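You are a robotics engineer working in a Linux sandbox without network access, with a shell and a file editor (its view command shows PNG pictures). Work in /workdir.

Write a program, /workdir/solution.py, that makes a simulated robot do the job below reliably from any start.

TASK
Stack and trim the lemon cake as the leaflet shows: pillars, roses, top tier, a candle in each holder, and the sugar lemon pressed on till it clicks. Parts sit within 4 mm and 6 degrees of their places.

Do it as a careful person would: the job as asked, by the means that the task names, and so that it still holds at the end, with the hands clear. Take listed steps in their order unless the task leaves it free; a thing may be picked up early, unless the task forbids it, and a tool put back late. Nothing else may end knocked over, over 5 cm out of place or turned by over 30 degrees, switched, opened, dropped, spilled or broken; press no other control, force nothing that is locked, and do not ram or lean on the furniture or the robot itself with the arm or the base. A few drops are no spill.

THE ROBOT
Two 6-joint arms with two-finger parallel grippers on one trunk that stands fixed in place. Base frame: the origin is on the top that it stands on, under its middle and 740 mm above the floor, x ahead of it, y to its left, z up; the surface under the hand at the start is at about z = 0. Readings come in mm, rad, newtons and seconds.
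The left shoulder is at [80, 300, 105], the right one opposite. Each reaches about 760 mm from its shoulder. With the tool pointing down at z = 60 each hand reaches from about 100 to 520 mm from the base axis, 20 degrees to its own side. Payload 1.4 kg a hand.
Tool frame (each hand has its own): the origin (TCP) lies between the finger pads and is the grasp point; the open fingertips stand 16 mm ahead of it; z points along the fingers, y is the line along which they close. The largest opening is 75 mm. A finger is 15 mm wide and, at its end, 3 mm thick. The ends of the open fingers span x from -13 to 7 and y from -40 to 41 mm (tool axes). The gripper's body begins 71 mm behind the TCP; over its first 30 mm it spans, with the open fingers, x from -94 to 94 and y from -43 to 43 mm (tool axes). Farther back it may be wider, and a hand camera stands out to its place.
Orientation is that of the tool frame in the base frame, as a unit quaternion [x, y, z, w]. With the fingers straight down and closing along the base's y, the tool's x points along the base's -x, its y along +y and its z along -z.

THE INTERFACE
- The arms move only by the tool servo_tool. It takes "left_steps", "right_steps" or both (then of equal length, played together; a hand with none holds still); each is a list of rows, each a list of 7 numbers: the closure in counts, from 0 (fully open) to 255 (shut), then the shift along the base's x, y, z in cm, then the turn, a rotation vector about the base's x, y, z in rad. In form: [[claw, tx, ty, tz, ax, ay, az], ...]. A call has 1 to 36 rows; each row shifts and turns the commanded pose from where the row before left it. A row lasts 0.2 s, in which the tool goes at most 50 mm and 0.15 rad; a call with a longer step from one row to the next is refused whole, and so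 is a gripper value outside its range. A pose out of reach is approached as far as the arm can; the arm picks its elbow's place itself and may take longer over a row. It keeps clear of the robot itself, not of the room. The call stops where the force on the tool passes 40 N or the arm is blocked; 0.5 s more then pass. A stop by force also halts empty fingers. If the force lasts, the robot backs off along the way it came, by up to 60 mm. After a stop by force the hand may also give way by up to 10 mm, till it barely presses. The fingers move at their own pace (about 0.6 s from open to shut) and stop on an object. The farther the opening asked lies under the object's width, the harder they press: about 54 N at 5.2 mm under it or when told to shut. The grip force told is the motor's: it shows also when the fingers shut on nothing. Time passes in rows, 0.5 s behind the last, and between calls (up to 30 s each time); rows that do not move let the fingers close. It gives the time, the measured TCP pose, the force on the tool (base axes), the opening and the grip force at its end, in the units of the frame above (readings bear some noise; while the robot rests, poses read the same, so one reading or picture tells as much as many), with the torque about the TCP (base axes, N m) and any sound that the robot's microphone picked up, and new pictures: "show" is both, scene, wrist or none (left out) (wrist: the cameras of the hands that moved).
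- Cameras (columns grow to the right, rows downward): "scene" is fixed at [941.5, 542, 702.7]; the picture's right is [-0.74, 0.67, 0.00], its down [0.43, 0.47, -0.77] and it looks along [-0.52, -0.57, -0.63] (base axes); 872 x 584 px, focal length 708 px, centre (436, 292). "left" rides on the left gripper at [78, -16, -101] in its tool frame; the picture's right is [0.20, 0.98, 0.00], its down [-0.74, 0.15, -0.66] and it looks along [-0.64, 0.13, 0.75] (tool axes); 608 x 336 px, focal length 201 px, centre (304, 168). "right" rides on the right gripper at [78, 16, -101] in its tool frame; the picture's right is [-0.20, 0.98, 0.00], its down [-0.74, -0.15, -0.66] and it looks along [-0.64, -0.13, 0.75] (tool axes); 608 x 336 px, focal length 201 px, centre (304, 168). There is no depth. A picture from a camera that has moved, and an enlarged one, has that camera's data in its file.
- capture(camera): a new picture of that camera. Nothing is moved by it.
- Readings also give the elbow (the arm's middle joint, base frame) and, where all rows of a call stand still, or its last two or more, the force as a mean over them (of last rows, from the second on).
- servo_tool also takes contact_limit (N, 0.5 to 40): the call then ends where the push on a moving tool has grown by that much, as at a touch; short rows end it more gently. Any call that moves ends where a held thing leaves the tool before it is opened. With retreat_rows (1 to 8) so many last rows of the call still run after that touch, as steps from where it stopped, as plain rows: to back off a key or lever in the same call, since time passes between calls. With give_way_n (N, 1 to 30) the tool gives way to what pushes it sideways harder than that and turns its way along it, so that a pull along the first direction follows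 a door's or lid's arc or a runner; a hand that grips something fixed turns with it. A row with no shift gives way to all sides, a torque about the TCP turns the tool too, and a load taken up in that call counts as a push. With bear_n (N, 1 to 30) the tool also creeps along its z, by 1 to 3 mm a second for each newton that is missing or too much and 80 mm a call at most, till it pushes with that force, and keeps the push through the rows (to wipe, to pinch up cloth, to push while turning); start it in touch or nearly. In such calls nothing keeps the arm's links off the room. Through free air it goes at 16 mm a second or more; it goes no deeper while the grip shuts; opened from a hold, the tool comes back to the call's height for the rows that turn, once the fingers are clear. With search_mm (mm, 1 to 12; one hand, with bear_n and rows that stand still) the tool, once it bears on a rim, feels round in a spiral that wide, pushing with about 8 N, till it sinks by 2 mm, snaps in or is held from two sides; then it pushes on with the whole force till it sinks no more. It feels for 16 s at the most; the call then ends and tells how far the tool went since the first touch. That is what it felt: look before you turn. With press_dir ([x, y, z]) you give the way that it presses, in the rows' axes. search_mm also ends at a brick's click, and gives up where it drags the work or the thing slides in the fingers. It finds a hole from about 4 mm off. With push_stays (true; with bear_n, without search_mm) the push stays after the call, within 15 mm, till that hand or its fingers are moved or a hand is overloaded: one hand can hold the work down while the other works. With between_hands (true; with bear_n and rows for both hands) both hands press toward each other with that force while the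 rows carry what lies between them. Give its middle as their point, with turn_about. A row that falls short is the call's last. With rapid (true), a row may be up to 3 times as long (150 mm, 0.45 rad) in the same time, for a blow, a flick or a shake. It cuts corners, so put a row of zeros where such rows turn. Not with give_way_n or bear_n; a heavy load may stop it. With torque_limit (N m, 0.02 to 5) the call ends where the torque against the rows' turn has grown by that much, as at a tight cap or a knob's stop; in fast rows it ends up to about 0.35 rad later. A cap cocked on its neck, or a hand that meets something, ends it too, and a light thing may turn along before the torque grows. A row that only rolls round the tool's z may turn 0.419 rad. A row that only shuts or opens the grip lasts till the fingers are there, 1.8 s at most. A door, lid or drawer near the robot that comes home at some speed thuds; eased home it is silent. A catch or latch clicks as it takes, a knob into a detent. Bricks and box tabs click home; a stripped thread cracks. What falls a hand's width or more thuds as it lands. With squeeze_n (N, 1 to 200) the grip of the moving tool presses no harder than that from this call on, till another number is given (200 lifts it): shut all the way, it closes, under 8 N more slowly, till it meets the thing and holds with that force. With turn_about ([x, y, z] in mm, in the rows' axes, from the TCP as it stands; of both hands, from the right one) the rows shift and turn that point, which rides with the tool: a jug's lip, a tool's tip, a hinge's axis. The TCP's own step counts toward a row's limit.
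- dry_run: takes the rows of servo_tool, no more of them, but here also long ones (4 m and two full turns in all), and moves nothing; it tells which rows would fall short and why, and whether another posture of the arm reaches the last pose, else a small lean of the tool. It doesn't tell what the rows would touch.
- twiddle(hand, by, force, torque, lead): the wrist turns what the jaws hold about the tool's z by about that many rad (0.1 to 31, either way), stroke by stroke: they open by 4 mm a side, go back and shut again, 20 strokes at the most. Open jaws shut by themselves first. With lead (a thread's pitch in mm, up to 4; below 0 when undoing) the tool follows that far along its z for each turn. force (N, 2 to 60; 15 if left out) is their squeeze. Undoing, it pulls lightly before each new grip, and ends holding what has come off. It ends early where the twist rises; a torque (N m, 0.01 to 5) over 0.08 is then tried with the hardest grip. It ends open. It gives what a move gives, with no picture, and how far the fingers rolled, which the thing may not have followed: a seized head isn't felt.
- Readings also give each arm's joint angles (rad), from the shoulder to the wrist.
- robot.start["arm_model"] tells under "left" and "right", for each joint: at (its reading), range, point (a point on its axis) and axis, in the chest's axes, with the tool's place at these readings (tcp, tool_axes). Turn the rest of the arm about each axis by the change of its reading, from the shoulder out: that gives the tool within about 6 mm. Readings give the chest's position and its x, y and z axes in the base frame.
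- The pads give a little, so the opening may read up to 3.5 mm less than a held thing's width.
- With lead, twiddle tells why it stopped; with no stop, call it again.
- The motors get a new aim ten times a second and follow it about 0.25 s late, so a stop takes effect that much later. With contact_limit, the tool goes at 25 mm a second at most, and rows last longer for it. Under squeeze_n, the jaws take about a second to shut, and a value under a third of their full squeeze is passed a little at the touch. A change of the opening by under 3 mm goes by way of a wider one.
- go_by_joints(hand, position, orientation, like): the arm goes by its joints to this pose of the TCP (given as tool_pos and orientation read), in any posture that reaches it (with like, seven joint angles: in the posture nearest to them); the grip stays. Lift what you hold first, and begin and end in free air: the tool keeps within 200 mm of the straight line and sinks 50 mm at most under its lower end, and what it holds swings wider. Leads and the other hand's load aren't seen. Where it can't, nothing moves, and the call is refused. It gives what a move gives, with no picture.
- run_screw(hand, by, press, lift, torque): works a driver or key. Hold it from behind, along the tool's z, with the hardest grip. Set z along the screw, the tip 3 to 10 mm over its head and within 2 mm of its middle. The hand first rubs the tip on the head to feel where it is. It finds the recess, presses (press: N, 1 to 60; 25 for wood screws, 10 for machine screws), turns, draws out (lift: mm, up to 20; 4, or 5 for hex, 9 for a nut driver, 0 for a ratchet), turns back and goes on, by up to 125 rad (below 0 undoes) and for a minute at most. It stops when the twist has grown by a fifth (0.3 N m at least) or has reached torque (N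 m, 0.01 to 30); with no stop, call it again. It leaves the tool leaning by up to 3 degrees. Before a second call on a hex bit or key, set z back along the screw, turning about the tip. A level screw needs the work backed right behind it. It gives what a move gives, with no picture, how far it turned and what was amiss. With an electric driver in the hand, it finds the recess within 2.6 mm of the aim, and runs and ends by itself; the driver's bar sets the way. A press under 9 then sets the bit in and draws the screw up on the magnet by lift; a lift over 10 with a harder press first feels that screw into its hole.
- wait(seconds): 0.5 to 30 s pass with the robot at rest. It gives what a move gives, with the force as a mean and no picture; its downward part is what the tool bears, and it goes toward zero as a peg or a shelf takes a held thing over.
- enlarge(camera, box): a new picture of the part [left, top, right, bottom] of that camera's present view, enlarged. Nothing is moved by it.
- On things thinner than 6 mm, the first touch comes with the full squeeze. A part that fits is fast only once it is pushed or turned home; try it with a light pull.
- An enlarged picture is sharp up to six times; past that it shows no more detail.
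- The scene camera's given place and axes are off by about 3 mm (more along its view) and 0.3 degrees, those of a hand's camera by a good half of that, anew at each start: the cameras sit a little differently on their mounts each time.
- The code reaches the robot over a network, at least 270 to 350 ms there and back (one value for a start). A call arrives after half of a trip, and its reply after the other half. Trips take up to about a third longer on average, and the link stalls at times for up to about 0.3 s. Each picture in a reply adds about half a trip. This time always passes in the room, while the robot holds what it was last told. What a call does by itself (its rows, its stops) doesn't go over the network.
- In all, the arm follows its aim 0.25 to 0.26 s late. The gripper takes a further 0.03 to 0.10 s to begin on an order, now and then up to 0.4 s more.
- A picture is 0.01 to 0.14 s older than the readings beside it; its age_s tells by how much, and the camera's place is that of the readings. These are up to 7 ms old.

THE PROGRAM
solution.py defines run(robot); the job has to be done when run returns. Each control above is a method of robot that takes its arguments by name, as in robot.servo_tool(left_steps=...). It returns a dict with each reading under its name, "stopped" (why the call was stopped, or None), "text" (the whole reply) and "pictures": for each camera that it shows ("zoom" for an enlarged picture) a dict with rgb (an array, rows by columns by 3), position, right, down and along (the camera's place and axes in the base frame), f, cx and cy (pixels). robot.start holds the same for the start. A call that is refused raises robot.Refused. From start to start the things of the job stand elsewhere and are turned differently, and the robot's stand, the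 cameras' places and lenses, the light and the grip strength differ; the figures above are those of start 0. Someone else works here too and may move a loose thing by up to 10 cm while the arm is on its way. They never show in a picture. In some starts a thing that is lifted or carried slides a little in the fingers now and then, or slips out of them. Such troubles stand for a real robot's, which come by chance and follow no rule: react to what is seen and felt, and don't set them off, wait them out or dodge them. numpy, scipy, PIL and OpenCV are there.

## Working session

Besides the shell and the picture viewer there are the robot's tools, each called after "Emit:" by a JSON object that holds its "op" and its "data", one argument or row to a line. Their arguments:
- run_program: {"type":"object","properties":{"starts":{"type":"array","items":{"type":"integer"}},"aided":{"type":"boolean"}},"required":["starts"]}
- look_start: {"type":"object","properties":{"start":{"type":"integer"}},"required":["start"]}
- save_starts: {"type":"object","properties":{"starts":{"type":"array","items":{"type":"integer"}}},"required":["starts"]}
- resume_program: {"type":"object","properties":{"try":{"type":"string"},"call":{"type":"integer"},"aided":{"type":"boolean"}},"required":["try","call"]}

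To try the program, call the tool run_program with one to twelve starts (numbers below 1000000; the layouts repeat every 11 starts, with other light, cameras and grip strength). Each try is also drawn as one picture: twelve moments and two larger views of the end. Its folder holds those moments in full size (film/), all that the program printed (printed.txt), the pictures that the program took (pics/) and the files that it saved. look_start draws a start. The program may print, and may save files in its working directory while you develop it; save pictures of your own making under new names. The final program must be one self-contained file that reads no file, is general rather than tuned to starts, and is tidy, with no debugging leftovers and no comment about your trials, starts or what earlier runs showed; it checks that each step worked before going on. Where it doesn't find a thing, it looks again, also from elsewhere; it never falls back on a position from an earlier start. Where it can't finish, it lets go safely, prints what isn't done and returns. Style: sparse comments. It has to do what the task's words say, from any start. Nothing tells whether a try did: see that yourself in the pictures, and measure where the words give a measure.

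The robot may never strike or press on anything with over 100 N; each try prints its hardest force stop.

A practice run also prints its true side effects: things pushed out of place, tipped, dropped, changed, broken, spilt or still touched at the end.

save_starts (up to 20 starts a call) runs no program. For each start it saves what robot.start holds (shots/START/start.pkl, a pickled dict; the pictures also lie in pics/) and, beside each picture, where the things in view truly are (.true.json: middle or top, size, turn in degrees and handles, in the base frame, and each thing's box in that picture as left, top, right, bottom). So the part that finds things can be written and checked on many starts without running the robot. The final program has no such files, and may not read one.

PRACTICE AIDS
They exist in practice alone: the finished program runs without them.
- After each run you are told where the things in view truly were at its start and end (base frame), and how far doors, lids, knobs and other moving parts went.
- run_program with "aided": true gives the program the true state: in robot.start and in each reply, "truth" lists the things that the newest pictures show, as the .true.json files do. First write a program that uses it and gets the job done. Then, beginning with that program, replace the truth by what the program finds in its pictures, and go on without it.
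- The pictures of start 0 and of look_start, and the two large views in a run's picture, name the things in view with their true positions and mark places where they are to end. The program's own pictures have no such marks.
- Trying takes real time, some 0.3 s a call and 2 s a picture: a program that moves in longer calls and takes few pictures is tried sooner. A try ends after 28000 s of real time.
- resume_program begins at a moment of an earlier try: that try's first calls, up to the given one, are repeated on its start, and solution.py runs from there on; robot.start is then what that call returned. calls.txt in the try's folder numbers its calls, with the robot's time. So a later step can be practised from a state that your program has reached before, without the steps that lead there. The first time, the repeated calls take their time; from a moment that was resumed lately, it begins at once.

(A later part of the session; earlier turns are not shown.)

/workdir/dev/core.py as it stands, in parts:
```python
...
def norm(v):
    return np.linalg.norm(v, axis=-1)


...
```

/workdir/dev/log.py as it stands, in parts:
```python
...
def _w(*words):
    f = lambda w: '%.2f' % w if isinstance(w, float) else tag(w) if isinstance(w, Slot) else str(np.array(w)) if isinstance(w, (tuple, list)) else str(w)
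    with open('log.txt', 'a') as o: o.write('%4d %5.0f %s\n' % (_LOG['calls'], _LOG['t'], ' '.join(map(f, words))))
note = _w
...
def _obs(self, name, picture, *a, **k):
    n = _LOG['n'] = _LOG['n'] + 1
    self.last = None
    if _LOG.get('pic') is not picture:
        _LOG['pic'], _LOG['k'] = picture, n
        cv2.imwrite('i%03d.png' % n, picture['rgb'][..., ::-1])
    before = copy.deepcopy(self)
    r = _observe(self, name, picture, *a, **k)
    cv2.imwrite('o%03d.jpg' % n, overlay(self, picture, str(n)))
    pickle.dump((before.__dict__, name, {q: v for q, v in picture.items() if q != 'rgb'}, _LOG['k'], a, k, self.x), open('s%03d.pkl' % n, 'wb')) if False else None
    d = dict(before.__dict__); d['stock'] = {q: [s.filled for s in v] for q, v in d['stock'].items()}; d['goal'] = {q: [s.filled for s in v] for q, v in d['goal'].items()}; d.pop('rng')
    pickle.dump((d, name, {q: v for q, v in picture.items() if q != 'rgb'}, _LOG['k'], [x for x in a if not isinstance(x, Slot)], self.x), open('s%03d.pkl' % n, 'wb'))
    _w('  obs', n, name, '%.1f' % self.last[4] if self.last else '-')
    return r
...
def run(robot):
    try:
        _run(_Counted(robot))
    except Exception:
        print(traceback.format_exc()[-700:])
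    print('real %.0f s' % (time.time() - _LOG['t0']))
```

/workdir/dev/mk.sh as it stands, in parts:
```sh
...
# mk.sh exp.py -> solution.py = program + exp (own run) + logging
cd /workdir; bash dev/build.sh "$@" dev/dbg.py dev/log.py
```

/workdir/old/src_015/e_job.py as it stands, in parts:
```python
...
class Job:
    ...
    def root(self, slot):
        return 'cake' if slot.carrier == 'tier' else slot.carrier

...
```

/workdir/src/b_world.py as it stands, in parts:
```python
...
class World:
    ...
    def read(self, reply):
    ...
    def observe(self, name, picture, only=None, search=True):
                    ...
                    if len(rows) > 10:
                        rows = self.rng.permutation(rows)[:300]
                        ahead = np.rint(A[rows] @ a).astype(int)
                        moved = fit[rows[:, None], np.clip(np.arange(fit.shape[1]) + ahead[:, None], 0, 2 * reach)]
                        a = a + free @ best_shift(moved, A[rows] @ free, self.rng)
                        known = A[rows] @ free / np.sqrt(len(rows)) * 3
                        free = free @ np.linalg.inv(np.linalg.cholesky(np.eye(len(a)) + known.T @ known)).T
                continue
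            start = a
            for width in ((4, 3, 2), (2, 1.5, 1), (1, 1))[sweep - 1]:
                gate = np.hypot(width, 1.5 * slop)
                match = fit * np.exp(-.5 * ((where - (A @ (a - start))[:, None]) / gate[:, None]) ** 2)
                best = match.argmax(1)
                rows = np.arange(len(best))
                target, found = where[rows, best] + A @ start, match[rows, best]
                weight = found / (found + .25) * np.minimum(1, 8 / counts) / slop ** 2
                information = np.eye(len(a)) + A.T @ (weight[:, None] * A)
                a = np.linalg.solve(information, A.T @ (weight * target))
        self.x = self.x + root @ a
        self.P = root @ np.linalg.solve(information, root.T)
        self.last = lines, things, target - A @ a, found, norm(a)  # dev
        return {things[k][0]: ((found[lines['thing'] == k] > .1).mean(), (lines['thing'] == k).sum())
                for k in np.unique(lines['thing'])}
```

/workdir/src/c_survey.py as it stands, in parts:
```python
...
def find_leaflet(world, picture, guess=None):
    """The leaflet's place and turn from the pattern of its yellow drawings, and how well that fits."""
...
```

```bash
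cd /workdir && cat src/c_survey.py src/d_plan.py src/e_arm.py
```

```text
# ---------------------------------------------------------------- finding things

LEAFLET_SIZE = 420., 297.
LEAFLET_DRAWINGS = [(-154, 216, 40, 30, 1), (100, 43, 34, 34, 1), (-103, 27, 28, 21, 1), (-103, 58, 14, 12, 1),
                    (150, 235, 12, 9, 1), (150, 198, 24, 18, .4), (50, 207, 31, 21, .4), (-52, 207, 29, 20, .4),
                    (49, 108, 20, 15, .4), (-52, 113, 23, 20, .4), (-153, 101, 27, 9, .4)]
PRINT_OFFSET = np.array([0., 0., 0.])
LEAFLET_AXES = frame([0, 0, 3], np.array([[0, 1, 0], [-.5, 0, .866], [.866, 0, .5]]).T)


def colour_maps(picture):
    rgb = cv2.GaussianBlur(picture['rgb'], (0, 0), .7)
    maps = {colour: likeness(colour, rgb) for colour in (*HUES, 'white')}
    around = cv2.morphologyEx(rgb[..., 0], cv2.MORPH_CLOSE, np.ones((41, 41), np.uint8))
    maps['dark'] = np.clip(3 * (.85 - rgb[..., 0] / (around + 1.)), 0, 1)
    return {colour: np.float32(m) for colour, m in maps.items()}


def find_leaflet(world, picture, guess=None):
    """The leaflet's place and turn from the pattern of its yellow drawings, and how well that fits."""
    rgb = np.float32(picture['rgb'])
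    yellow = np.clip(((rgb[..., 0] + rgb[..., 1]) / 2 - rgb[..., 2]) / (rgb.max(-1) + 20) - .2, 0, .3)
    yellow = cv2.GaussianBlur(yellow * np.float32(likeness('yellow', rgb)), (0, 0), 1.5)
    view = inverse(world.camera('scene', picture))
    best, stages = guess, [(4, 3, 12), (1.3, 3, 7)]
    if guess is None:
        best, stages = np.array([280., 0, 0]), [(12, 11, 14)] + stages
    for size, count, spacing in stages:
        points = grid(np.arange(-204, 205, spacing), np.arange(8, 290, spacing), [0])
        pattern = np.max([depth * np.clip(.5 + b / 6 * (1 - norm((points[:, :2] - (u, v)) / (a, b))), 0, 1)
                          for u, v, a, b, depth in LEAFLET_DRAWINGS], 0)
        pattern = (pattern - pattern.mean()) / norm(pattern - pattern.mean())
        steps = np.arange(-count, count + 1) * size
        places, scores = best + grid(steps, steps, steps[abs(steps) <= 5 * size] / 130), []
        for some in np.array_split(places, len(places) // 200):
            seen = sample(yellow, project(picture, apply(view @ planar(some) @ LEAFLET_AXES, points + PRINT_OFFSET)))
            seen -= seen.mean(1, keepdims=True)
            scores.extend(seen @ pattern / (norm(seen) + 1e-6))
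        best = places[np.argmax(scores)]
    return best, max(scores)


def sweep_place(world, name, picture, key, span, step, turns):
    """Tries a thing on a grid of places and turns around its estimate; keeps the one whose colours fit best."""
    alone = [(thing, pieces) for thing, pieces in world.things()
             if world.belongs(thing, key) or getattr(thing, 'carrier', None) == key]
    maps, camera = colour_maps(picture), world.camera(name, picture)
    steps = np.arange(-int(span / step), int(span / step) + 1) * step
    shifts = grid(steps, steps, [0])
    parent = world.pose(key)[:3, :3] @ turn(2, -world.x[world.at[key]][2])
    moves = (shifts @ parent.T @ camera[:3, :3]).astype(np.float32)
    best = -1, None
    for angle in turns:
        x = world.x.copy()
        x[world.at[key]] += 0, 0, angle
        lines = world.outlines(name, picture, x, alone, clip=False)
        if lines is None:
            continue
        counts = np.bincount(lines['owner'])[lines['owner']]
        chosen = np.argsort(world.rng.exponential(size=len(counts)) * counts ** .3)
        chosen = chosen[lines['size'][chosen] > .7 * step][:200 if len(shifts) > 900 else 500]
        seen, size = lines['seen'][chosen], lines['size'][chosen, None]
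        out = np.c_[lines['normals'][chosen], np.zeros(len(seen))]
        inner, outer = (project(picture, np.float32(seen + out * depth) + moves[:, None])
                        for depth in (-np.minimum(.8 * step, .7 * size), .8 * step))
        scores = np.zeros(len(shifts))
        for colour in set(lines['colours'][chosen]):
            cols = lines['colours'][chosen] == colour
            hit = sample(maps[colour], inner[:, cols]) * (1 - .8 * sample(maps[colour], outer[:, cols]))
            scores += (hit * in_picture(picture, inner[:, cols], 1)).sum(1) / len(seen)
        if scores.max() > best[0]:
            best = scores.max(), x[world.at[key]] + shifts[scores.argmax()]
    if best[1] is not None:
        world.x[world.at[key]] = best[1]
    return best[0]


def zoom_box(picture, pixels, most):
    """The smallest box of the picture's shape around some pixels, enlarged `most` times at most."""
    size = np.array(picture['rgb'].shape[1::-1], float)
    low, high = np.clip([pixels.min(0), pixels.max(0)], 0, size)
    half = size / 2 * np.clip(((high - low) / size).max(), 1 / most, 1)
    middle = np.clip((low + high) / 2, half, size - half)
    return [int(round(v)) for v in (*(middle - half), *(middle + half))]


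# ---------------------------------------------------------------- planning

class Kind:
    """How a kind of part is handled: grasped `height` above its seat, `depth` ahead of the TCP."""

    def __init__(self, width, height, depth, tip, squeeze):
        self.width, self.height, self.depth, self.tip, self.squeeze = width, height, depth, tip, squeeze

    def grip(self, pitch):
        """The part in the tool frame."""
        axes = aimed(0 * pitch, pitch)
        return inverse(frame(self.height * UP - self.depth * axes[..., 2], axes))


KINDS = {'pillar': Kind(21, 42, 4, -30, 30), 'rose': Kind(23.5, 12, 8, -18, 25), 'holder': Kind(16.5, 11.5, 9, -18, 25),
         'candle': Kind(8, 48, 6, 0, 25), 'tier': Kind(14, TIER_TOP + 17, 6, -TIER_PEG, 200),
         'lemon': Kind(28, 19, 4, 0, 40)}
PITCHES = np.radians(np.arange(-50, 81, 5))
HEADINGS = np.radians(np.arange(0, 360, 5))
PICK_GAP, DROP_GAP = 9, 6


def hand_points(hand, width, fine=True):
    """Points on the fingers, and on the gripper's body and camera, in the tool frame."""
    fingers = []
    for z in np.r_[np.arange(16, -30, -4 if fine else -15), np.arange(-30, -67, -7 if fine else -18)]:
        back, thick = np.interp(z, [-60, -40, 16], [-92, -56, -6]), np.interp(z, [-56, -10, 16], [23, 7.5, 3])
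        xs = np.linspace(back, 7, int((7 - back) / ((5 if z > -30 else 12) if fine else 25)) + 2)
        ys = np.linspace(0, thick, int(thick / 6) + 2) + width / 2
        fingers += [grid(xs, np.outer([-1, 1], ys[[0, -1]]).ravel(), [z]), grid([7], np.outer([-1, 1], ys[1:-1]).ravel(), [z])]
    cube = apply(camera_mount(hand), grid((-13, 0, 13), (-13, 0, 13), (-26, -13, 1)))
    body = [grid((-94, -45, 8), np.linspace(-45, 45, 11 if fine else 5), (-68, -88)), cube if fine else cube[::2],
            np.linspace([-15, 0, -104], cube.mean(0) + [0, 0, 6], 14 if fine else 6), ring(38, 8, -135) - [44, 0, 0]]
    return np.vstack([f.reshape(-1, 3) for f in fingers]), np.vstack(body)


def part_points(kind):
    drums = [p.drum for p in SHAPES[kind] if hasattr(p, 'drum')]
    return np.vstack([ring(r, 16 if r > 30 else 4, z) for r, low, high in drums for z in (low, high)])


class Planner:
    """Chooses grasps and ways that keep the arms clear of everything on the table."""

    def __init__(self, world):
        self.world = world
        self.failures = []

    def obstacles(self, without=None):
        """Upright drums (x, y, radius, top, broad) and boards, leaving out what the fingers are to grasp."""
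        world, drums = self.world, []
        for thing, pieces in world.things():
            x, y, z = world.pose(thing)[:3, 3]
            sizes = [p.drum for p in pieces if hasattr(p, 'drum') and (thing is not without or p.drum[0] > 30)]
            drums += [(x, y, r, z + top, r > 30) for r, _, top in sizes
                      if not any(R >= r and T >= top and (R, T) != (r, top) for R, _, T in sizes)]
        boards = [(inverse(world.pose(name)), box) for name, box in BOARDS.items()]
        beyond = BOARDS['block'][0, 0] - 60
        boards.append((boards[1][0], np.array([[beyond - 300, -300, 0], [beyond, 300, 90]])))
        return np.array(drums, np.float32), boards

    @staticmethod
    def room(points, obstacles, allowance=0.):
        """The least distance of each set of points from the things; `allowance` is added over broad tops."""
        drums, boards = obstacles
        points = np.float32(points)
        x, y, z = np.moveaxis(points, -1, 0).copy()
        least = z.min(-1)
        low, high = np.array([x.min(), y.min(), z.min()]) - 40, np.array([x.max(), y.max()]) + 40

        def gap(aside, above):
            return (np.hypot(np.maximum(aside, 0), np.maximum(above, 0)) + np.minimum(np.maximum(aside, above), 0)).min(-1)
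        for cx, cy, radius, top, broad in drums:
            if top > low[2] and low[0] - radius < cx < high[0] + radius and low[1] - radius < cy < high[1] + radius:
                least = np.minimum(least, gap(np.hypot(x - cx, y - cy) - radius, z - top) + allowance * broad)
        for T, box in boards:
            if box[1, 2] > low[2]:
                u, v = (abs(T[k, 0] * x + T[k, 1] * y + T[k, 3] - box[:, k].mean()) - np.ptp(box[:, k]) / 2 for k in (0, 1))
                least = np.minimum(least, gap(np.maximum(u, v), z - box[1, 2]) + allowance)
        return least

    def leaflet_room(self, hand, tools, points):
        """The least distance of the arm, and of some points, from the leaflet."""
        q = backward(self.world.base[hand], tools)
        elbow, wrist, centre, _ = links(q)
        t = np.linspace(0, 1, 14)[:, None]
        bones = [SHOULDER + t * (elbow - SHOULDER)[..., None, :], elbow[..., None, :] + t[::2] * (wrist - elbow)[..., None, :],
                 np.stack([wrist, centre], -2)]
        radii = np.r_[np.interp(t[:, 0], [.62, .76, 1], [27, 38, 42]), np.full(7, 35), 45, 45, np.zeros(points.shape[-2])]
        arm = apply(frame(self.world.base[hand], turn(2, q[..., 0])), np.concatenate(bones, -2))
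        local = apply(inverse(planar(self.world.leaflet) @ LEAFLET_AXES), np.concatenate([arm, points], -2))
        half = np.array([*LEAFLET_SIZE, 0]) / 2
        return (norm(np.maximum(abs(local - half * [0, 1, 0]) - half, 0)) - radii).min(-1)

    @staticmethod
    def joint_cost(q):
        margin = np.minimum(q - JOINT_LOW, JOINT_HIGH - q)
        return np.where(margin.min(-1) < .02, np.inf, (np.maximum(0, 1 - margin / .2) ** 2).sum(-1) * 4)

    def stations(self, hand, slot, grips, width, obstacles):
        """The cost of working at a slot, for each grip and heading."""
        world = self.world
        tools = world.pose(slot) @ frame([0, 0, 0], turn(2, HEADINGS)) @ inverse(grips)[:, None]
        tools = raised(tools.reshape(-1, 1, 4, 4), np.array([0, .5, 1]) * (slot.depth + 6))
        q = world.joints(hand, tools)
        cost = self.joint_cost(q).max(1) + .3 * (q[:, 0, 4:] ** 2).sum(1)
        ok = np.isfinite(cost)
        if ok.any():
            fingers, body = (apply(tools[ok], p) for p in hand_points(hand, width))
            clear = np.minimum(self.room(fingers, obstacles, 7), self.room(body, obstacles) - 3).min(1)
            leaflet = self.leaflet_room(hand, tools[ok], body[..., ::3, :]).min(1)
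            cost[ok] += np.where(clear < 0, np.inf, np.maximum(0, 9 - clear) ** 2 / 4)
            cost[ok] += np.maximum(0, 14 - leaflet) ** 2 / 25
        return cost.reshape(len(grips), -1)

    def table(self, hand, slot, gap):
        kind = KINDS[slot.kind]
        cost = self.stations(hand, slot, kind.grip(PITCHES), kind.width + gap, self.obstacles(slot))
        degrees = np.degrees(PITCHES)[:, None]
        for pitch in (failure[2] for failure in self.failures if failure[:2] == (hand, slot)):
            cost += 2 + 6 * np.exp(-((PITCHES[:, None] - pitch) / .15) ** 2)
        return cost + (np.maximum(0, degrees - 38) / 22) ** 2 + np.minimum(4, (np.maximum(0, 25 - degrees) / 12) ** 2)

    def leg(self, source, target, picks, drops):
        """The cheapest (cost, pitch, heading at the source) for one carry, from the tables of its two ends."""
        if source.kind == 'tier':
            quarter = len(HEADINGS) // 4
            drops = np.tile(drops.reshape(len(PITCHES), 4, quarter).min(1), 4)
        else:
            drops = drops.min(1, keepdims=True)
        total = picks + drops
        i, j = np.unravel_index(total.argmin(), total.shape)
        return total[i, j], PITCHES[i], HEADINGS[j]

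    def route(self, sources, target, spare):
        """The first carry (hand, source, slot, pitch, heading) of the best way to fill `target`.

        Where no direct carry is good, the part is set down in a spare slot and grasped anew from there.
        """
        tables = {}

        def best(hand, source, slot):
            for key in ((hand, source, PICK_GAP), (hand, slot, DROP_GAP)):
                if key not in tables:
                    tables[key] = self.table(*key)
            cost, pitch, heading = self.leg(source, slot, tables[hand, source, PICK_GAP], tables[hand, slot, DROP_GAP])
            return cost, hand, source, slot, pitch, heading

        def cheapest(starts, slot):
            return min((best(hand, source, slot) for hand in HANDS for source in starts), key=lambda leg: leg[0])
        choice = cheapest(sources, target)
        for via in spare:
            if choice[0] > 7:
                first = cheapest(sources, via)
                cost = first[0] + cheapest([via], target)[0] + 5
                if cost < choice[0]:
                    choice = (cost,) + first[1:]
        note('ROUTE', target.kind, choice[1], choice[0], np.degrees(choice[4]), *choice[2:4])  # dev
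        if not np.isfinite(choice[0]):
            raise Trouble(f'no way was found to bring the {target.kind} to its place')
        return choice[1:]

    def drop_heading(self, hand, slot):
        """The best turn, about its own axis, at which to set the held part into a slot."""
        width = KINDS[slot.kind].width + DROP_GAP
        costs = self.stations(hand, slot, self.world.in_hand(hand)[None], width, self.obstacles())[0]
        if slot.kind == 'tier':
            costs[np.arange(len(costs)) % (len(costs) // 4) > 0] = np.inf
        note('place', costs.min())  # dev
        if not np.isfinite(costs.min()):
            raise Trouble(f'there is no room to set the {slot.kind} down')
        return HEADINGS[costs.argmin()]

    def clearance(self, hand, q, width, obstacles, fine=False):
        """Distances from the things and from the leaflet, for motor readings q, with what the hand holds."""
        world = self.world
        tools = world.tool(hand, q=q)
        fingers, body = hand_points(hand, width, fine)
        if hand in world.held:
            fingers = np.vstack([fingers, apply(world.in_hand(hand), part_points(world.held[hand][0]))])
        points = apply(tools, np.vstack([fingers, body]))
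        return self.room(points, obstacles), self.leaflet_room(hand, tools, points[..., ::4, :])

    def lookout(self, hand, low, width, obstacles):
        """Motor readings well clear above the tool frame `low`, with a free straight way down to it."""
        world = self.world
        ahead = low[:3, 1] @ turn(2, np.pi / 2)
        options = grid((25, 40, 55, 70, 85), (-15, 0, 20, 45), (-.2, 0, .2, .4))
        tilts = Rotation.from_rotvec(-options[:, 2:] * low[:3, 1]).as_matrix()
        q = world.joints(hand, frame(low[:3, 3] + options[:, :1] * UP - options[:, 1:2] * ahead, tilts @ low[:3, :3]))
        start = world.joints(hand, low)
        t = np.linspace(.1, 1, 8)
        clear, leaflet = self.clearance(hand, start + t[:, None] * (q - start)[:, None], width, obstacles, True)
        cost = (np.maximum(0, 6 + 6 * t - clear) ** 2).max(1) / 2 + np.maximum(0, 28 - clear[:, -1]) ** 2 / 60
        cost += (np.maximum(0, 14 - leaflet) ** 2).max(1) / 25 + self.joint_cost(q) + abs(options) @ [.01, .015, 2]
        return q[cost.argmin()] if np.isfinite(cost.min()) else start

    def viewpoint(self, hand, point):
        """Motor readings, well clear of everything, at which a hand's camera has a point in view."""
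        world = self.world
        out = point - world.base[hand]
        options = grid(np.arange(-3, 4) * .25, np.arange(-2, 3) * .25, (-40, 0, 40, 80))
        heading, pitch = np.arctan2(out[1], out[0]) + options[:, 0], .35 + options[:, 1]
        axes, sight = aimed(heading, pitch), aimed(heading, pitch + .35)[..., 2]
        q = world.joints(hand, frame(point - (280 + options[:, 2:]) * sight - axes @ camera_mount(hand)[:3, 3], axes))
        clear, leaflet = self.clearance(hand, q, 40, self.obstacles())
        cost = self.joint_cost(q) + np.maximum(0, 50 - np.minimum(clear, leaflet)) / 5 + abs(options) @ [1, 2, .01]
        return q[cost.argmin()]

    def way(self, hand, goal, width):
        """Motor readings to pass through on the way to `goal`."""
        world, obstacles = self.world, self.obstacles()
        start = world.q[hand]
        t = np.linspace(0, 1, 28)
        blend = np.array([np.interp(t, [0, .3, .7, 1], row) for row in np.eye(4)]).T
        ends = self.clearance(hand, np.array([start, goal]), width, obstacles)
        wanted = [np.minimum(want, np.minimum(end[0] + 80 * t, end[1] + 80 * (1 - t)) - 1) for end, want in zip(ends, (25, 20))]
        mean = start + np.outer([.3, .7], goal - start)
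        spread, count = np.tile([.15, .25, .25, .3, .2, .2], (2, 1)), 1
        for _ in range(7):
            vias = np.clip(mean + spread * world.rng.normal(size=(count, 2, 6)), JOINT_LOW + .05, JOINT_HIGH - .05)
            vias[0] = mean
            corners = np.concatenate([np.tile(start, (count, 1, 1)), vias, np.tile(goal, (count, 1, 1))], 1)
            found = self.clearance(hand, blend @ corners, width, obstacles)
            lack = np.maximum(0, np.maximum(wanted[0] - found[0], wanted[1] - found[1]))
            order = np.argsort(lack.max(1) + lack.mean(1) + 6 * norm(np.diff(corners, axis=1) * [1, 1, 1, .6, .4, .3]).sum(1))
            if count == 1 and lack.max() < 3:
                break
            mean = vias[order[0]]
            if count > 1:
                spread = .3 * spread + .7 * np.sqrt(((vias[order[:8]] - mean) ** 2).mean(0))
            count = 60
        self.lack = lack[order[0]].max()  # dev
        return [*mean, goal]


# ---------------------------------------------------------------- moving

PLAY = np.array([2.4, 5.2, 4.8, 4.4, 4.2, 2.8]) / 1000
PARKED = {'left': np.array([.75, .05, 1.45, 1.2, 0, 0]), 'right': np.array([-.75, .05, 1.45, 1.2, 0, 0])}
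FAST, STEADY, SLOW = 32., 12., 5.


class Arm:
    """Moves one arm by its joints, allowing for their sag and for the play that friction gives them."""

    def __init__(self, robot, world, hand):
        self.robot, self.world, self.hand = robot, world, hand
        self.aim = forward(world.base[hand], world.q[hand])
        self.sag = np.zeros(6)
        self.opening = world.width[hand]
        self.clicked = False

    def send(self, rows, **options):
        world, hand = self.world, self.hand
        claw = float(np.clip(255 * (1 - self.opening / 75), 0, 255))
        reply = self.robot.servo_tool(**{hand + '_steps': [[claw, *map(float, row)] for row in rows]}, **options)
        self.reply = reply  # dev
        world.read(reply)
        self.clicked |= bool(re.search('heard:.*(snap|click)', reply['text']))
        done = not reply['stopped'] and 'out of reach' not in reply['text']
        if not done:
            self.aim, self.sag = forward(world.base[hand], world.q[hand]), np.zeros(6)
        if hand in world.held and self.opening == 0 and world.width[hand] < .6 * KINDS[world.held[hand][0]].width:
            world.lost = world.pose(('held', hand))
            raise Trouble(f'the {world.held.pop(hand)[0]} slipped out of the fingers')
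        return done

    def grip(self, opening, **options):
        self.opening = opening
        self.send([np.zeros(6)], **options)

    def move(self, path, speed, learn=1.):
        """Goes through motor readings at `speed` mm a row; `learn` is how much of the miss counts as sag."""
        base = self.world.base[self.hand]
        corners = np.array([self.world.q[self.hand], *path])
        dense = np.vstack([corners[:1]] + [np.linspace(a, b, 13)[1:] for a, b in zip(corners, corners[1:])])
        T = forward(base, dense)
        turns = norm(rotvec(T[1:, :3, :3] @ np.swapaxes(T[:-1, :3, :3], 1, 2)))
        length = np.r_[0, np.cumsum(np.maximum(norm(np.diff(T[:, :3, 3], axis=0)), 300 * turns) + 1e-6)]
        count = int(length[-1] / speed) + 1
        pace = np.ones(count) if count < 3 else np.r_[.4, np.ones(count - 1), .6, .25]
        marks = np.cumsum(pace) / pace.sum() * length[-1]
        rows, before, side = [], corners[0], 0
        for q in np.array([np.interp(marks, length, column) for column in dense.T]).T:
            side, before = np.clip(side + (q - before) / .005, -1, 1), q
            aim = forward(base, np.clip(q + self.sag + PLAY * side, JOINT_LOW - [0, 1, .15, -.005, -.005, -.005], JOINT_HIGH - .005))
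            row = np.r_[(aim - self.aim)[:3, 3] / 10, rotvec(aim[:3, :3] @ self.aim[:3, :3].T)]
            parts = int(max(norm(row[:3]) / 4.9, norm(row[3:]) / .145)) + 1
            rows, self.aim = rows + [row / parts] * parts, aim
        if not all(self.send(rows[k:k + 36]) for k in range(0, len(rows), 36)):
            return False
        self.sag += learn * (corners[-1] - self.world.q[self.hand])
        return True

    def miss(self, T, point=np.zeros(3)):
        """How far a point of the tool stands from where it would with the tool at T."""
        return (apply(self.world.tool(self.hand), point[None]) - apply(T, point[None]))[0]

    def settle(self, T, within, point=np.zeros(3), tries=4, speed=STEADY):
        for _ in range(tries):
            if norm(self.miss(T, point) * [1, 1, .7]) < within:
                break
            if not self.move([self.world.joints(self.hand, T)], speed, .4):
                break
        return norm(self.miss(T, point))

    def straight(self, T, speed, learn):
        """Goes to T along a straight line."""
        now = self.world.tool(self.hand)
        t = np.linspace(0, 1, 5)[1:, None]
        turns = Rotation.from_rotvec(t * rotvec(T[:3, :3] @ now[:3, :3].T)).as_matrix()
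        line = frame(now[:3, 3] + t * (T - now)[:3, 3], turns @ now[:3, :3])
        return self.move(self.world.joints(self.hand, line), speed, learn)
```

```bash
cd /workdir && cat src/f_sight.py src/g_job.py
```

```text
# ---------------------------------------------------------------- looking

class Sight:
    """Takes the pictures that keep the estimate right."""

    def __init__(self, robot, world):
        self.robot, self.world = robot, world
        self.wide = dict(robot.start['pictures'])
        self.leaflet_fit = 0

    def capture(self, name):
        self.wide[name] = self.robot.capture(camera=name)['pictures'][name]
        return self.wide[name]

    def zoom(self, name, points, most):
        pixels = project(self.wide[name], apply(inverse(self.world.camera(name, self.wide[name])), points))
        return self.robot.enlarge(camera=name, box=zoom_box(self.wide[name], pixels, most))['pictures']['zoom']

    def extent(self, key):
        if key in BOARDS:
            return apply(self.world.pose(key), grid(*(BOARDS[key] + [[-15, -15, 0], [15, 15, 50]]).T))
        radius, height = {'cake': (115, 130), 'tier': (75, 85), 'lemon': (60, 40)}[key]
        return apply(self.world.pose(key), np.vstack([ring(radius, 8, 0), ring(radius / 2, 8, height)]))

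    def follow_leaflet(self, picture):
        place, fit = find_leaflet(self.world, picture)
        note('leaflet', place, fit)  # dev
        if fit > .85 * self.leaflet_fit:
            self.world.leaflet, self.leaflet_fit = place, max(fit, self.leaflet_fit)

    def sweep(self, name, picture, key, span):
        turns = np.radians(np.arange(-40, 41, 10)) if key in BOARDS else [0]
        sweep_place(self.world, name, picture, key, span, 10, turns)

    def pin_down(self, name, key):
        """Refines a roughly known place in an enlarged picture; tells whether the thing is there."""
        world = self.world
        most, step = {'cake': (90, 4), 'tier': (45, 3), 'lemon': (0, 1)}.get(key, (10, 2))
        picture = self.zoom(name, self.extent(key), 5)
        sweep_place(world, name, picture, key, 15, 3, np.radians(np.arange(-most, most + 1, step)))
        sweep_place(world, name, picture, key, 3, 1, np.radians(np.arange(-2, 3)) if most else [0])
        world.reset(key, world.x[world.at[key]].copy(), [30, 30, .3 if most else .01])
        share, amount = world.share(world.observe(name, picture, key, False), key)
        note('pin', name, key, share, amount, world.x[world.at[key]])  # dev
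        return share > .6 and amount > 25

    def find(self, name, key):
        """Searches a camera's view for a thing that may have been moved; tells whether it was found."""
        saved = self.world.save()
        self.sweep(name, self.capture(name), key, 130)
        if self.pin_down(name, key):
            return True
        self.world.restore(saved)
        return False

    def moved(self):
        """The loose things that the scene camera does not see where they should be."""
        world, picture = self.world, self.capture('scene')
        self.follow_leaflet(picture)
        saved = world.save()
        seen = world.observe('scene', picture, search=False)
        world.restore(saved)
        keys = ['cake', 'tray', 'block'] + [kind for kind in ('tier', 'lemon') if world.stock[kind][0].filled]
        shares = {key: world.share(seen, key) for key in keys}
        note('check', ' '.join('%s %.2f/%d' % (key, *v) for key, v in shares.items()))  # dev
        return [key for key, (share, amount) in shares.items() if share < .55 and amount > 10]

    def look(self, hand, slot, radius=45):
        """Improves the estimate from a hand's view of a slot, and of the part that it holds."""
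        world, T = self.world, self.world.pose(slot)
        around = ring(95 if slot.kind == 'tier' else radius, 8, -PILLAR_HEIGHT if slot in world.goal['tier'] else 0)
        points = [apply(T, np.vstack([around, (KINDS[slot.kind].height + 10) * UP])),
                  apply(world.tool(hand), grid([7], (-22, 22), (16, -10)))]
        picture = self.zoom(hand, np.vstack(points), 3.2)
        key = slot.kind if slot.filled and slot.kind in world.at else slot.carrier
        key = 'cake' if world.belongs(slot, 'cake') else key
        saved = world.save()
        for doubt in (0, 2, 5):
            world.restore(saved)
            world.loosen(('wobble', hand), six(doubt, .003 * doubt))
            world.loosen(key, np.array([1, 1, .01]) * doubt)
            prior = world.save()
            seen = world.observe(hand, picture)
            share, amount = world.share(seen, key)
            note('look', hand, share, amount, *world.share(seen, ('held', hand)), *world.share(seen, slot))  # dev
            if share > .6 or amount < 25:
                if hand in world.held:
                    self.watch_grip(hand, slot, picture, prior, world.share(seen, ('held', hand)))
                return
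        world.restore(saved)
        raise Trouble(f'the {key} is not seen where it should be')

    def watch_grip(self, hand, slot, picture, prior, found):
        """Tries whether a picture fits better if the held part has slid in the fingers."""
        world, kind = self.world, KINDS[slot.kind]

        def axis():
            return apply(inverse(world.lens(hand)) @ world.in_hand(hand), np.outer([kind.tip, kind.height], UP))
        steady, before = world.save(), axis()
        for amount in (2, 6) if found[0] < .5 else (2,):
            world.restore(prior)
            world.loosen_grip(hand, amount)
            share, count = world.share(world.observe(hand, picture), ('held', hand))
            shift = (norm(np.cross(before, axis())) / norm(before)).max()
            note('grip', found[0], share, count, shift)  # dev
            if count > 12 and share > max(.55, found[0] + .04) and shift > 1:
                note('SLID', axis() - before)  # dev
                self.look_across(hand, slot)
                if norm(axis() - before).max() > 3:
                    raise Changed(f'the {slot.kind} slid in the fingers')
                return
        world.restore(steady)
        if found[0] < .35 and found[1] > 40:
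            raise Trouble(f'the {slot.kind} is not seen in the fingers')

    def look_across(self, hand, slot, doubt=1.):
        """Adds the scene camera's view of a held part, which tells how far that is from the hand's camera."""
        world, held = self.world, ('held', hand)
        points = [apply(world.pose(held), part_points(slot.kind)), apply(world.pose(slot), ring(45, 8, -20))]
        picture = self.zoom('scene', np.vstack(points), 6)
        saved = world.save()
        before = world.pose(held)  # dev
        world.loosen_grip(hand, doubt)
        seen = world.observe('scene', picture)
        share, amount = world.share(seen, held)
        note('ACROSS', share, amount, (world.pose(held) - before) @ [0, 0, KINDS[slot.kind].tip, 1])  # dev
        if share < .55 or amount < 12:
            world.restore(saved)

    def astray(self, slots):
        """Those of some filled slots whose parts the scene camera does not see sitting home."""
        world, bad = self.world, []
        picture = self.zoom('scene', np.vstack([apply(world.pose(slot), part_points(slot.kind)) for slot in world.slots()
                                                if slot.filled and world.belongs(slot, 'cake')]
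                                               + [self.extent('cake')]), 6)
        saved = world.save()
        world.loosen('cake', [1, 1, .01])
        seen = world.observe('scene', picture)
        fitted = world.save()
        for slot in slots:
            world.askew = slot
            world.reset('lean', 0, [.5, .5, 5, .04, .04, .001])
            share, amount = world.share(world.observe('scene', picture, slot), slot)
            lean = world.x[world.at['lean']]
            note('INSPECT', slot, *world.share(seen, slot), share, amount, lean[:3], np.degrees(lean[3:5]))  # dev
            world.askew = None
            world.restore(fitted)
        world.restore(saved)
        return bad


# ---------------------------------------------------------------- the job

class Errand:
    """One carry: a hand takes the part in `source`, at a pitch and heading, and brings it to `target`."""

    def __init__(self, hand, source, target, pitch, heading):
        self.hand, self.source, self.target, self.pitch, self.heading = hand, source, target, pitch, heading
        self.failures = 0


class Job:
    def __init__(self, robot):
        self.world = World(robot.start)
        self.planner, self.sight = Planner(self.world), Sight(robot, self.world)
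        self.arms = {hand: Arm(robot, self.world, hand) for hand in HANDS}
        self.errand = self.bare_sag = None
        self.clear_at = {}

    def travel(self, hand, goal, opening=None):
        arm = self.arms[hand]
        if opening is not None:
            arm.opening = opening
        path = self.planner.way(hand, goal, max(self.world.width[hand], arm.opening))
        note('travel', hand, self.planner.lack)  # dev
        if not arm.move(path, FAST, .7):
            raise Trouble(f'the {hand} arm was stopped on its way')

    def park(self, *hands):
        for hand in hands:
            if norm(self.world.q[hand] - PARKED[hand]) > .1:
                self.travel(hand, PARKED[hand])

    def view(self, hand, point, opening=None):
        self.park(HANDS[hand == 'left'])
        self.travel(hand, self.planner.viewpoint(hand, point), opening)

    def approach(self, hand, slot, low, opening=None):
        """Brings a hand to a lookout above the tool frame `low` and makes sure that all is as it was."""
        self.park(HANDS[hand == 'left'])
        width = self.world.width[hand] if opening is None else opening
        self.travel(hand, self.planner.lookout(hand, low, width, self.planner.obstacles(slot)), opening)
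        if self.resurvey():
            raise Changed('something was moved')
        self.sight.look(hand, slot, 60)
        self.clear_at[hand] = low[2, 3]

    def withdraw(self, hand, speed=STEADY):
        """Rises straight out from among the parts, then on to a lookout."""
        world, arm = self.world, self.arms[hand]
        rise = self.clear_at.pop(hand) - world.tool(hand)[2, 3]
        if rise > 2:
            top = raised(world.tool(hand), rise)
            arm.straight(top, speed, .7)
            if arm.miss(top)[2] < -3:
                arm.settle(top, 3, tries=3)
        goal = self.planner.lookout(hand, world.tool(hand), world.width[hand], self.planner.obstacles())
        arm.move([goal], STEADY, .7)

    def locate(self, key):
        """Finds a thing with the scene camera, then with the arms out of its way, then from the hands."""
        if self.sight.find('scene', key):
            return
        self.park(*HANDS)
        if self.sight.find('scene', key):
            return
        for hand in HANDS:
            self.view(hand, self.sight.extent(key).mean(0))
            if self.sight.find(hand, key):
                return
        raise Trouble(f'the {key} was not found')

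    def survey(self):
        world, sight = self.world, self.sight
        picture = sight.capture('scene')
        middles = {'cake': (450, 0), 'tray': (480, 320), 'block': (420, -260)}
        for key, middle in middles.items():
            world.reset(key, (*middle, np.pi / 2), [30, 30, .3])
        for key in middles:
            sight.sweep('scene', picture, key, 260)
        sight.follow_leaflet(picture)
        for key in (*middles, 'tier', 'lemon'):
            saved = world.save()
            if not sight.pin_down('scene', key):
                world.restore(saved)
                self.locate(key)

    def resurvey(self):
        """Finds again whatever has been moved; tells whether anything was."""
        moved = self.sight.moved()
        before = [self.world.pose(key) for key in moved]
        for key in moved:
            self.locate(key)
        return any(abs(inverse(T) @ self.world.pose(key) - np.eye(4)).max() > 2 for key, T in zip(moved, before))

    def get_bearings(self, hand):
        """Two looks from high up, which tell how the arm and its camera are off."""
        world, sight = self.world, self.sight
        for key in ('tray' if hand == 'left' else 'block', 'cake'):
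            for _ in range(3):
                self.view(hand, sight.extent(key).mean(0), 40)
                self.resurvey()
                saved = world.save()
                fingers = apply(world.tool(hand), grid([7], (-30, 30), (16, -15)))
                picture = sight.zoom(hand, np.vstack([sight.extent(key), fingers]), 2)
                share = world.share(world.observe(hand, picture), key)
                note('bearings', hand, key, share)  # dev
                if share[0] > .6:
                    break
                world.restore(saved)
            else:
                raise Trouble(f'the {hand} camera does not see the {key}')

    def pick(self, hand, slot, pitch, heading):
        world, arm, kind = self.world, self.arms[hand], KINDS[slot.kind]

        def grasp(height=0.):
            return raised(world.pose(slot) @ planar([0, 0, heading]) @ inverse(kind.grip(pitch)), height)
        self.approach(hand, slot, grasp(slot.depth + 6), kind.width + PICK_GAP)
        arm.move([world.joints(hand, grasp(slot.depth + 6))], STEADY, .5)
        self.sight.look(hand, slot)
        arm.settle(grasp(slot.depth + 6), 1.5)
        arm.straight(grasp(1), STEADY, .5)
        if arm.settle(grasp(), .9, tries=3) > 4:
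            raise Trouble(f'the fingers did not get down to the {slot.kind}')
        note('at grasp', arm.miss(grasp()))  # dev
        arm.grip(0, squeeze_n=kind.squeeze)
        if abs(world.width[hand] - kind.width + 1.5) > 3:
            raise Trouble(f'the grasp missed the {slot.kind}')
        if slot.kind in world.at:
            world.loosen(slot.kind, [1, 1, .005])
        self.sight.look(hand, slot)
        grip = inverse(world.tool(hand)) @ world.pose(slot)
        note('grasped', world.width[hand], (grip @ [0, 0, kind.height, 1])[:3], grip[1, 2])  # dev
        grip = nudge(np.r_[0, 0, 0, np.cross(grip[:3, 2], [0, -1, 0]) * grip[1, 2]]) @ grip
        grip[1, 3] = 0
        world.take(hand, slot.kind, grip, [.6, .6, .6, .015, .015, .02 if slot.kind == 'tier' else .001])
        slot.filled = False
        self.bare_sag = arm.sag.copy()
        self.clear_at[hand] = world.tool(hand)[2, 3] + slot.depth + 6
        self.withdraw(hand, SLOW)

    def place(self, hand, slot):
        world, arm, kind = self.world, self.arms[hand], KINDS[slot.kind]
        heading = self.planner.drop_heading(hand, slot)
        aside = np.zeros(3)

        def seat(height=0.):
            return frame(aside + height * UP) @ world.pose(slot) @ planar([0, 0, heading]) @ inverse(world.in_hand(hand))
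        self.approach(hand, slot, seat(slot.depth + 6))
        arm.move([world.joints(hand, seat(slot.depth + 9))], STEADY, .5)
        self.sight.look(hand, slot)
        if slot.kind in world.at:
            self.sight.look_across(hand, slot, .5)
        for ahead in (0, 0, 1.5, -1.5):
            aside[:] = ahead * np.cross(world.tool(hand)[:3, 1], UP)
            self.line_up(hand, slot, seat)
            if self.insert(hand, slot, seat):
                break
            arm.straight(seat(slot.depth + 6), SLOW, 0)
            world.loosen_grip(hand, .7)
            self.sight.look(hand, slot)
            self.sight.look_across(hand, slot)
        else:
            raise Trouble(f'the {slot.kind} does not go in')
        arm.grip(kind.width + DROP_GAP)
        del world.held[hand]
        slot.filled = True
        if slot.kind in world.at:
            world.reset(slot.kind, 0, [.6, .6, .015])
        self.clear_at[hand] = world.tool(hand)[2, 3] + slot.depth / 2 + 10
        self.withdraw(hand)

    def tip(self, hand):
        """The lower end of a held part, in the tool frame."""
        return (self.world.in_hand(hand) @ [0, 0, KINDS[self.world.held[hand][0]].tip, 1])[:3]

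    def line_up(self, hand, slot, seat):
        arm = self.arms[hand]
        for _ in range(4):
            arm.settle(seat(slot.depth + 3.5), .5, self.tip(hand), 3)
            self.sight.look(hand, slot)
            miss = arm.miss(seat(slot.depth + 3.5), self.tip(hand))
            note('hover', miss)  # dev
            if norm(miss[:2]) < .8 and abs(miss[2]) < 2:
                break

    def insert(self, hand, slot, seat):
        """Lowers a lined-up part gently; tells whether it went home."""
        arm = self.arms[hand]

        def short(height):
            return arm.miss(seat(height), self.tip(hand))[2]
        entered = slot.depth - 6
        arm.straight(seat(entered), SLOW, 0)
        if short(entered) > 2:
            arm.straight(seat(entered - 2), SLOW, 0)
        note('entered', arm.miss(seat(entered), self.tip(hand)), arm.reply[hand + '_ft_force'])  # dev
        if short(entered) > 3:
            self.sight.look(hand, slot)
            if short(entered) > 2.5:
                return False
        if slot.kind == 'tier':
            arm.sag = self.bare_sag.copy()
        snaps, arm.clicked = slot in self.world.goal['lemon'], False
        for push in range(0, 28 if snaps else 7, 3):
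            clicked = arm.clicked
            arm.straight(seat(-push), SLOW, 0)
            note('seated', push, arm.miss(seat(), self.tip(hand)), arm.reply[hand + '_ft_force'])  # dev
            if clicked if snaps else short(0) < 1.5:
                break
        if snaps:
            arm.straight(seat(), SLOW, 0)
        self.sight.look(hand, slot)
        note('home', short(0))  # dev
        return arm.clicked if snaps else short(0) < 3

    def carry(self, goal, later):
        """Brings a part to `goal`, or, on the way there, to one of the places that are filled `later`."""
        world = self.world
        if not world.held:
            waiting = [slot for slot in later if slot.filled]
            sources = waiting or [slot for slot in world.stock[goal.kind] if slot.filled]
            self.errand = None
            self.errand = Errand(*self.planner.route(sources, goal, [] if waiting else later))
            self.pick(self.errand.hand, self.errand.source, self.errand.pitch, self.errand.heading)
        errand = self.errand
        self.place(errand.hand, errand.target if errand.failures < 2 else errand.source)

    def recover(self, trouble):
        """Gets the hands clear after a step has failed, and looks over the table."""
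        world, errand = self.world, self.errand
        if errand and not isinstance(trouble, Changed):
            errand.failures += 1
            slot = errand.target if world.held else errand.source
            self.planner.failures.append((errand.hand, slot, errand.pitch))
        for hand, arm in self.arms.items():
            if hand not in world.held and arm.opening == 0:
                arm.grip(min(75, world.width[hand] + PICK_GAP))
            if hand in self.clear_at:
                self.withdraw(hand, SLOW)
        if not isinstance(trouble, Changed):
            self.park(*HANDS)
            self.resurvey()
        if world.lost is not None:  # dev
            note('LOST', world.lost[:3, 3])  # dev
            self.sight.zoom('scene', world.lost[:3, 3] * [1, 1, 0] + ring(150, 8, 30), 6)  # dev
            world.lost = None  # dev

    def fill(self, kind):
        """Fills all places of one kind, the ones that are hardest to get at first."""
        world = self.world
        side = world.base['right' if world.stock[kind][0].carrier == 'block' else 'left']
        goals = sorted(world.goal[kind], key=lambda slot: -norm(world.pose(slot)[:2, 3] - side[:2] * [1, .4]))
        for index, goal in enumerate(goals):
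            trouble = None
            for _ in range(10):
                if goal.filled or not (world.held or any(slot.filled for slot in world.stock[kind] + goals[index + 1:])):
                    break
                try:
                    if trouble:
                        self.recover(trouble)
                    trouble = None
                    self.carry(goal, goals[index + 1:])
                except Trouble as error:
                    note('TROUBLE', error)  # dev
                    trouble = error
            if trouble:
                self.recover(trouble)
            if world.held:
                raise Trouble(f'the {kind} could not be set down')
        self.park(*HANDS)
        self.sight.astray([slot for slot in world.slots() if slot.filled and world.belongs(slot, 'cake')])

    def run(self):
        for hand, arm in self.arms.items():
            up = raised(self.world.tool(hand), 90)
            arm.move([self.world.joints(hand, up), PARKED[hand]], FAST, .7)
        self.survey()
        for hand in HANDS:
            self.get_bearings(hand)
        for kind in self.world.goal:
            self.fill(kind)


def run(robot):
    try:
        Job(robot).run()
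    except Trouble as trouble:
        print('Not finished:', trouble)
```

```bash
cd /workdir && python - <<'EOF'
import re
def sub(path, old, new, n=1):
    s = open(path).read()
    assert s.count(old) >= 1, (path, old)
    open(path, 'w').write(s.replace(old, new) if n == 0 else s.replace(old, new, n))

# logging
s = open('dev/log.py').read()
s = '\n'.join(l for l in s.split('\n') if 'if False else None' not in l)
s = s.replace("d.pop('rng')", "d.pop('rng'); d['askew'] = None; d['last'] = None")
s = s.replace("print(traceback.format_exc()[-700:])", "_w(traceback.format_exc()); print(traceback.format_exc()[-150:])")
open('dev/log.py', 'w').write(s)

# leaflet
sub('src/c_survey.py', '''LEAFLET_DRAWINGS = [(-154, 216, 40, 30, 1), (100, 43, 34, 34, 1), (-103, 27, 28, 21, 1), (-103, 58, 14, 12, 1),
                    (150, 235, 12, 9, 1), (150, 198, 24, 18, .4), (50, 207, 31, 21, .4), (-52, 207, 29, 20, .4),
                    (49, 108, 20, 15, .4), (-52, 113, 23, 20, .4), (-153, 101, 27, 9, .4)]
PRINT_OFFSET = np.array([0., 0., 0.])
''', '''LEAFLET_DRAWINGS = [(-154, 220.5, 40, 30, 1), (100, 47.5, 34, 34, 1), (-103, 31.5, 28, 21, 1), (-103, 62.5, 14, 12, 1),
                    (150, 239.5, 12, 9, 1), (150, 202.5, 24, 18, .4), (50, 211.5, 31, 21, .4), (-52, 211.5, 29, 20, .4),
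                    (49, 112.5, 20, 15, .4), (-52, 117.5, 23, 20, .4), (-153, 105.5, 27, 9, .4)]
''')
sub('src/c_survey.py', 'np.arange(8, 290, spacing)', 'np.arange(12.5, 294, spacing)')
sub('src/c_survey.py', 'points + PRINT_OFFSET', 'points')
sub('src/f_sight.py', '''        place, fit = find_leaflet(self.world, picture)
        note''', '''        place, fit = find_leaflet(self.world, picture, self.world.leaflet)
        if fit < .85 * self.leaflet_fit:
            place, fit = find_leaflet(self.world, picture)
        note''')

# slides
sub('src/f_sight.py', "if count > 12 and share > max(.55, found[0] + .04) and shift > 1:",
    "if share > .55 and share * count > max(10, 1.03 * found[0] * found[1] + 3) and shift > 1:")
sub('src/f_sight.py', "note('grip', found[0], share, count, shift)", "note('grip', *found, share, count, shift)")

# a piece's whole outline may be fatter or thinner than modelled
sub('src/b_world.py', '''            start = a
            for width in ((4, 3, 2), (2, 1.5, 1), (1, 1))[sweep - 1]:
                gate = np.hypot(width, 1.5 * slop)
                match = fit * np.exp(-.5 * ((where - (A @ (a - start))[:, None]) / gate[:, None]) ** 2)
                best = match.argmax(1)
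                rows = np.arange(len(best))
                target, found = where[rows, best] + A @ start, match[rows, best]
                weight = found / (found + .25) * np.minimum(1, 8 / counts) / slop ** 2
                information = np.eye(len(a)) + A.T @ (weight[:, None] * A)
                a = np.linalg.solve(information, A.T @ (weight * target))
        self.x = self.x + root @ a
        self.P = root @ np.linalg.solve(information, root.T)
        self.last = lines, things, target - A @ a, found, norm(a)  # dev
''', '''            swell = (lines['owner'][:, None] == np.unique(lines['owner'])) * .7 * slop[:, None]
            A = np.c_[A, swell]
            b = start = np.r_[a, np.zeros(swell.shape[1])]
            for width in ((4, 3, 2), (2, 1.5, 1), (1, 1))[sweep - 1]:
                gate = np.hypot(width, 1.5 * slop)
                match = fit * np.exp(-.5 * ((where - (A @ (b - start))[:, None]) / gate[:, None]) ** 2)
                best = match.argmax(1)
                rows = np.arange(len(best))
                target, found = where[rows, best] + A @ start, match[rows, best]
                weight = found / (found + .25) * np.minimum(1, 8 / counts) / slop ** 2
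                spread = np.linalg.inv(np.eye(len(b)) + A.T @ (weight[:, None] * A))
                b = spread @ A.T @ (weight * target)
            a = b[:len(a)]
        self.x = self.x + root @ a
        self.P = root @ spread[:len(a), :len(a)] @ root.T
        self.last = lines, things, target - A @ b, found, norm(a)  # dev
''')
EOF
bash dev/mk.sh; cat dev/off.py dev/mock.py dev/stats.py; ls; ls runs 2>/dev/null | tail -5; du -sh /workdir; df -h /workdir | tail -1
```

```text
import sys,json,glob,pickle,time; sys.path.insert(0,'/workdir/dev')
from core import *
exec(open('/workdir/dev/dbg.py').read())
np.set_printoptions(precision=2,suppress=True,linewidth=200)
def load(f):
    c={k:np.array(v) if isinstance(v,list) else v for k,v in json.load(open(f[:-4]+'.json')).items()}; c['rgb']=cv2.imread(f)[...,::-1].copy(); return c
def start(s): return pickle.load(open(f'/workdir/shots/{s}/start.pkl','rb'))
def truth(s):
    T=json.load(open(f'/workdir/shots/{s}/pics/000_scene.true.json'))['things']; g=lambda n:[t for t in T if t['name']==n]
    f=lambda n:np.r_[np.mean([t['centre'] for t in g(n)],0)[:2],np.radians(g(n)[0]['yaw'])]
    return dict(cake=f('bottom cake tier'),block=f('cake pillar'),tray=f('sugar rose'))
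def fake(S,h,c,w):
    T=frame(c['position'],np.array([c['right'],c['down'],c['along']]).T)@inverse(camera_mount(h)); r=dict(S)
    r[h+'_tool_pos']=T[:3,3]; r[h+'_orientation']=Rotation.from_matrix(T[:3,:3]).as_quat(); r[h+'_grip_width']=w; return r
def sheet(ims,cols,out='/workdir/v/a.png'):
    h=max(i.shape[0] for i in ims); w=max(i.shape[1] for i in ims); M=np.zeros(((len(ims)+cols-1)//cols*h,cols*w,3),np.uint8)
    for k,i in enumerate(ims): M[k//cols*h:k//cols*h+i.shape[0],k%cols*w:k%cols*w+i.shape[1]]=i
    cv2.imwrite(out,M)
def state(run,n,after=False):
    import os
    d=glob.glob(f'/workdir/runs/{run}*')[0]; W,name,pic,k,args,x=pickle.load(open(f'{d}/s{n:03d}.pkl','rb'))
    w=World(start(0)); stock,goal=W.pop('stock'),W.pop('goal'); w.__dict__.update(W)
    for mine,flags in ((w.stock,stock),(w.goal,goal)):
        for q in mine:
            for s,f in zip(mine[q],flags[q]): s.filled=f
    pic['rgb']=cv2.imread(f'{d}/i{k:03d}.png')[...,::-1].copy()
    if after: w.x=x
    return w,name,pic,args
# ideal robot without pictures: checks the logic of Job
from off import *
import core
def pr(*w):
    if w[0] in ('ROUTE','TROUBLE','LOST','STRAY'): print(*[tag(x) if isinstance(x,Slot) else '%.1f'%x if isinstance(x,float) else x for x in w])
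core.note=pr
class Robot:
    class Refused(Exception): pass
    def __init__(s,n):
        s.start=start(n); s.r={k:v for k,v in s.start.items() if k!='pictures'}; s.calls=0; s.drop=None
    def servo_tool(s,**k):
        s.calls+=1
        for h in HANDS:
            for row in k.get(h+'_steps',[]):
                s.r[h+'_tool_pos']=np.array(s.r[h+'_tool_pos'])+10*np.array(row[1:4])
                s.r[h+'_orientation']=(Rotation.from_rotvec(row[4:])*Rotation.from_quat(s.r[h+'_orientation'])).as_quat()
                s.r[h+'_grip_width']=75*(1-row[0]/255) if row[0]<255 else KINDS[s.job.errand.source.kind].width-1.5
                if s.drop and s.drop(s,h): s.r[h+'_grip_width']=0
        return dict(s.r,stopped=None,text='heard: snap')
def job(n):
    R=Robot(n); J=R.job=Job(R); T=truth(n); w=J.world
    core.PLAY[:]=0
    def survey():
        for k in ('cake','tray','block'): w.reset(k,T[k],[1,1,.01])
        J.sight.follow_leaflet(R.start['pictures']['scene'])
    J.survey=survey; J.get_bearings=lambda h:None; S=J.sight
    S.look=S.look_across=S.zoom=lambda *a:None; S.moved=lambda:[]; S.astray=lambda s:[]
    return R,J
if __name__=='__main__':
    R,J=job(int(sys.argv[1])); t=time.time(); J.run(); print(R.calls,time.time()-t,[s.filled for k in J.world.goal.values() for s in k])
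import sys,glob,re,numpy as np
nums=lambda l:[float(x) for x in re.findall(r'-?\d+\.?\d*',l)]
for d in sorted(sum([glob.glob(f'/workdir/runs/{a}*') for a in sys.argv[1:]],[])):
    o=d.split('/')[-1]+':'; last=None
    for l in open(d+'/log.txt'):
        w=l.split()
        if len(w)<3: continue
        if w[2]=='ROUTE':
            o+=(' | '+w[3] if w[3]!=last else '')+' %s%d'%(w[4][0],float(w[6]))+('(%.0f)'%float(w[5]) if float(w[5])>12 else ''); last=w[3]
        elif w[2]=='entered':
            m=nums(l.split('entered')[1]); o+='!' if m[2]>3 else '~' if np.hypot(*m[:2])>1.6 else ''
        elif w[2]=='SLID': o+='s'
        elif w[2]=='REPLY': o+='{%s %s}'%(w[0],' '.join(w[3:]).replace('None ','')[:70])
        elif w[2] in('TROUBLE','STRAY'): o+='<%s %s>'%(w[0],' '.join(w[3:])[:44])
        elif w[2]=='pin' and int(w[0])>9: o+='[pin %s %s %s]'%(w[0],w[4],w[5])
        elif w[2]=='travel' and float(w[4])>8: o+='[lack %d]'%float(w[4])
    print(o)
dev
old
pics
runs
shots
solution.py
src
start0
v
016_start28
016_start29
016_start30
016_start31
016_start32
1.7G	/workdir
/dev/vda        252G  3.0G   79G   4% /
```

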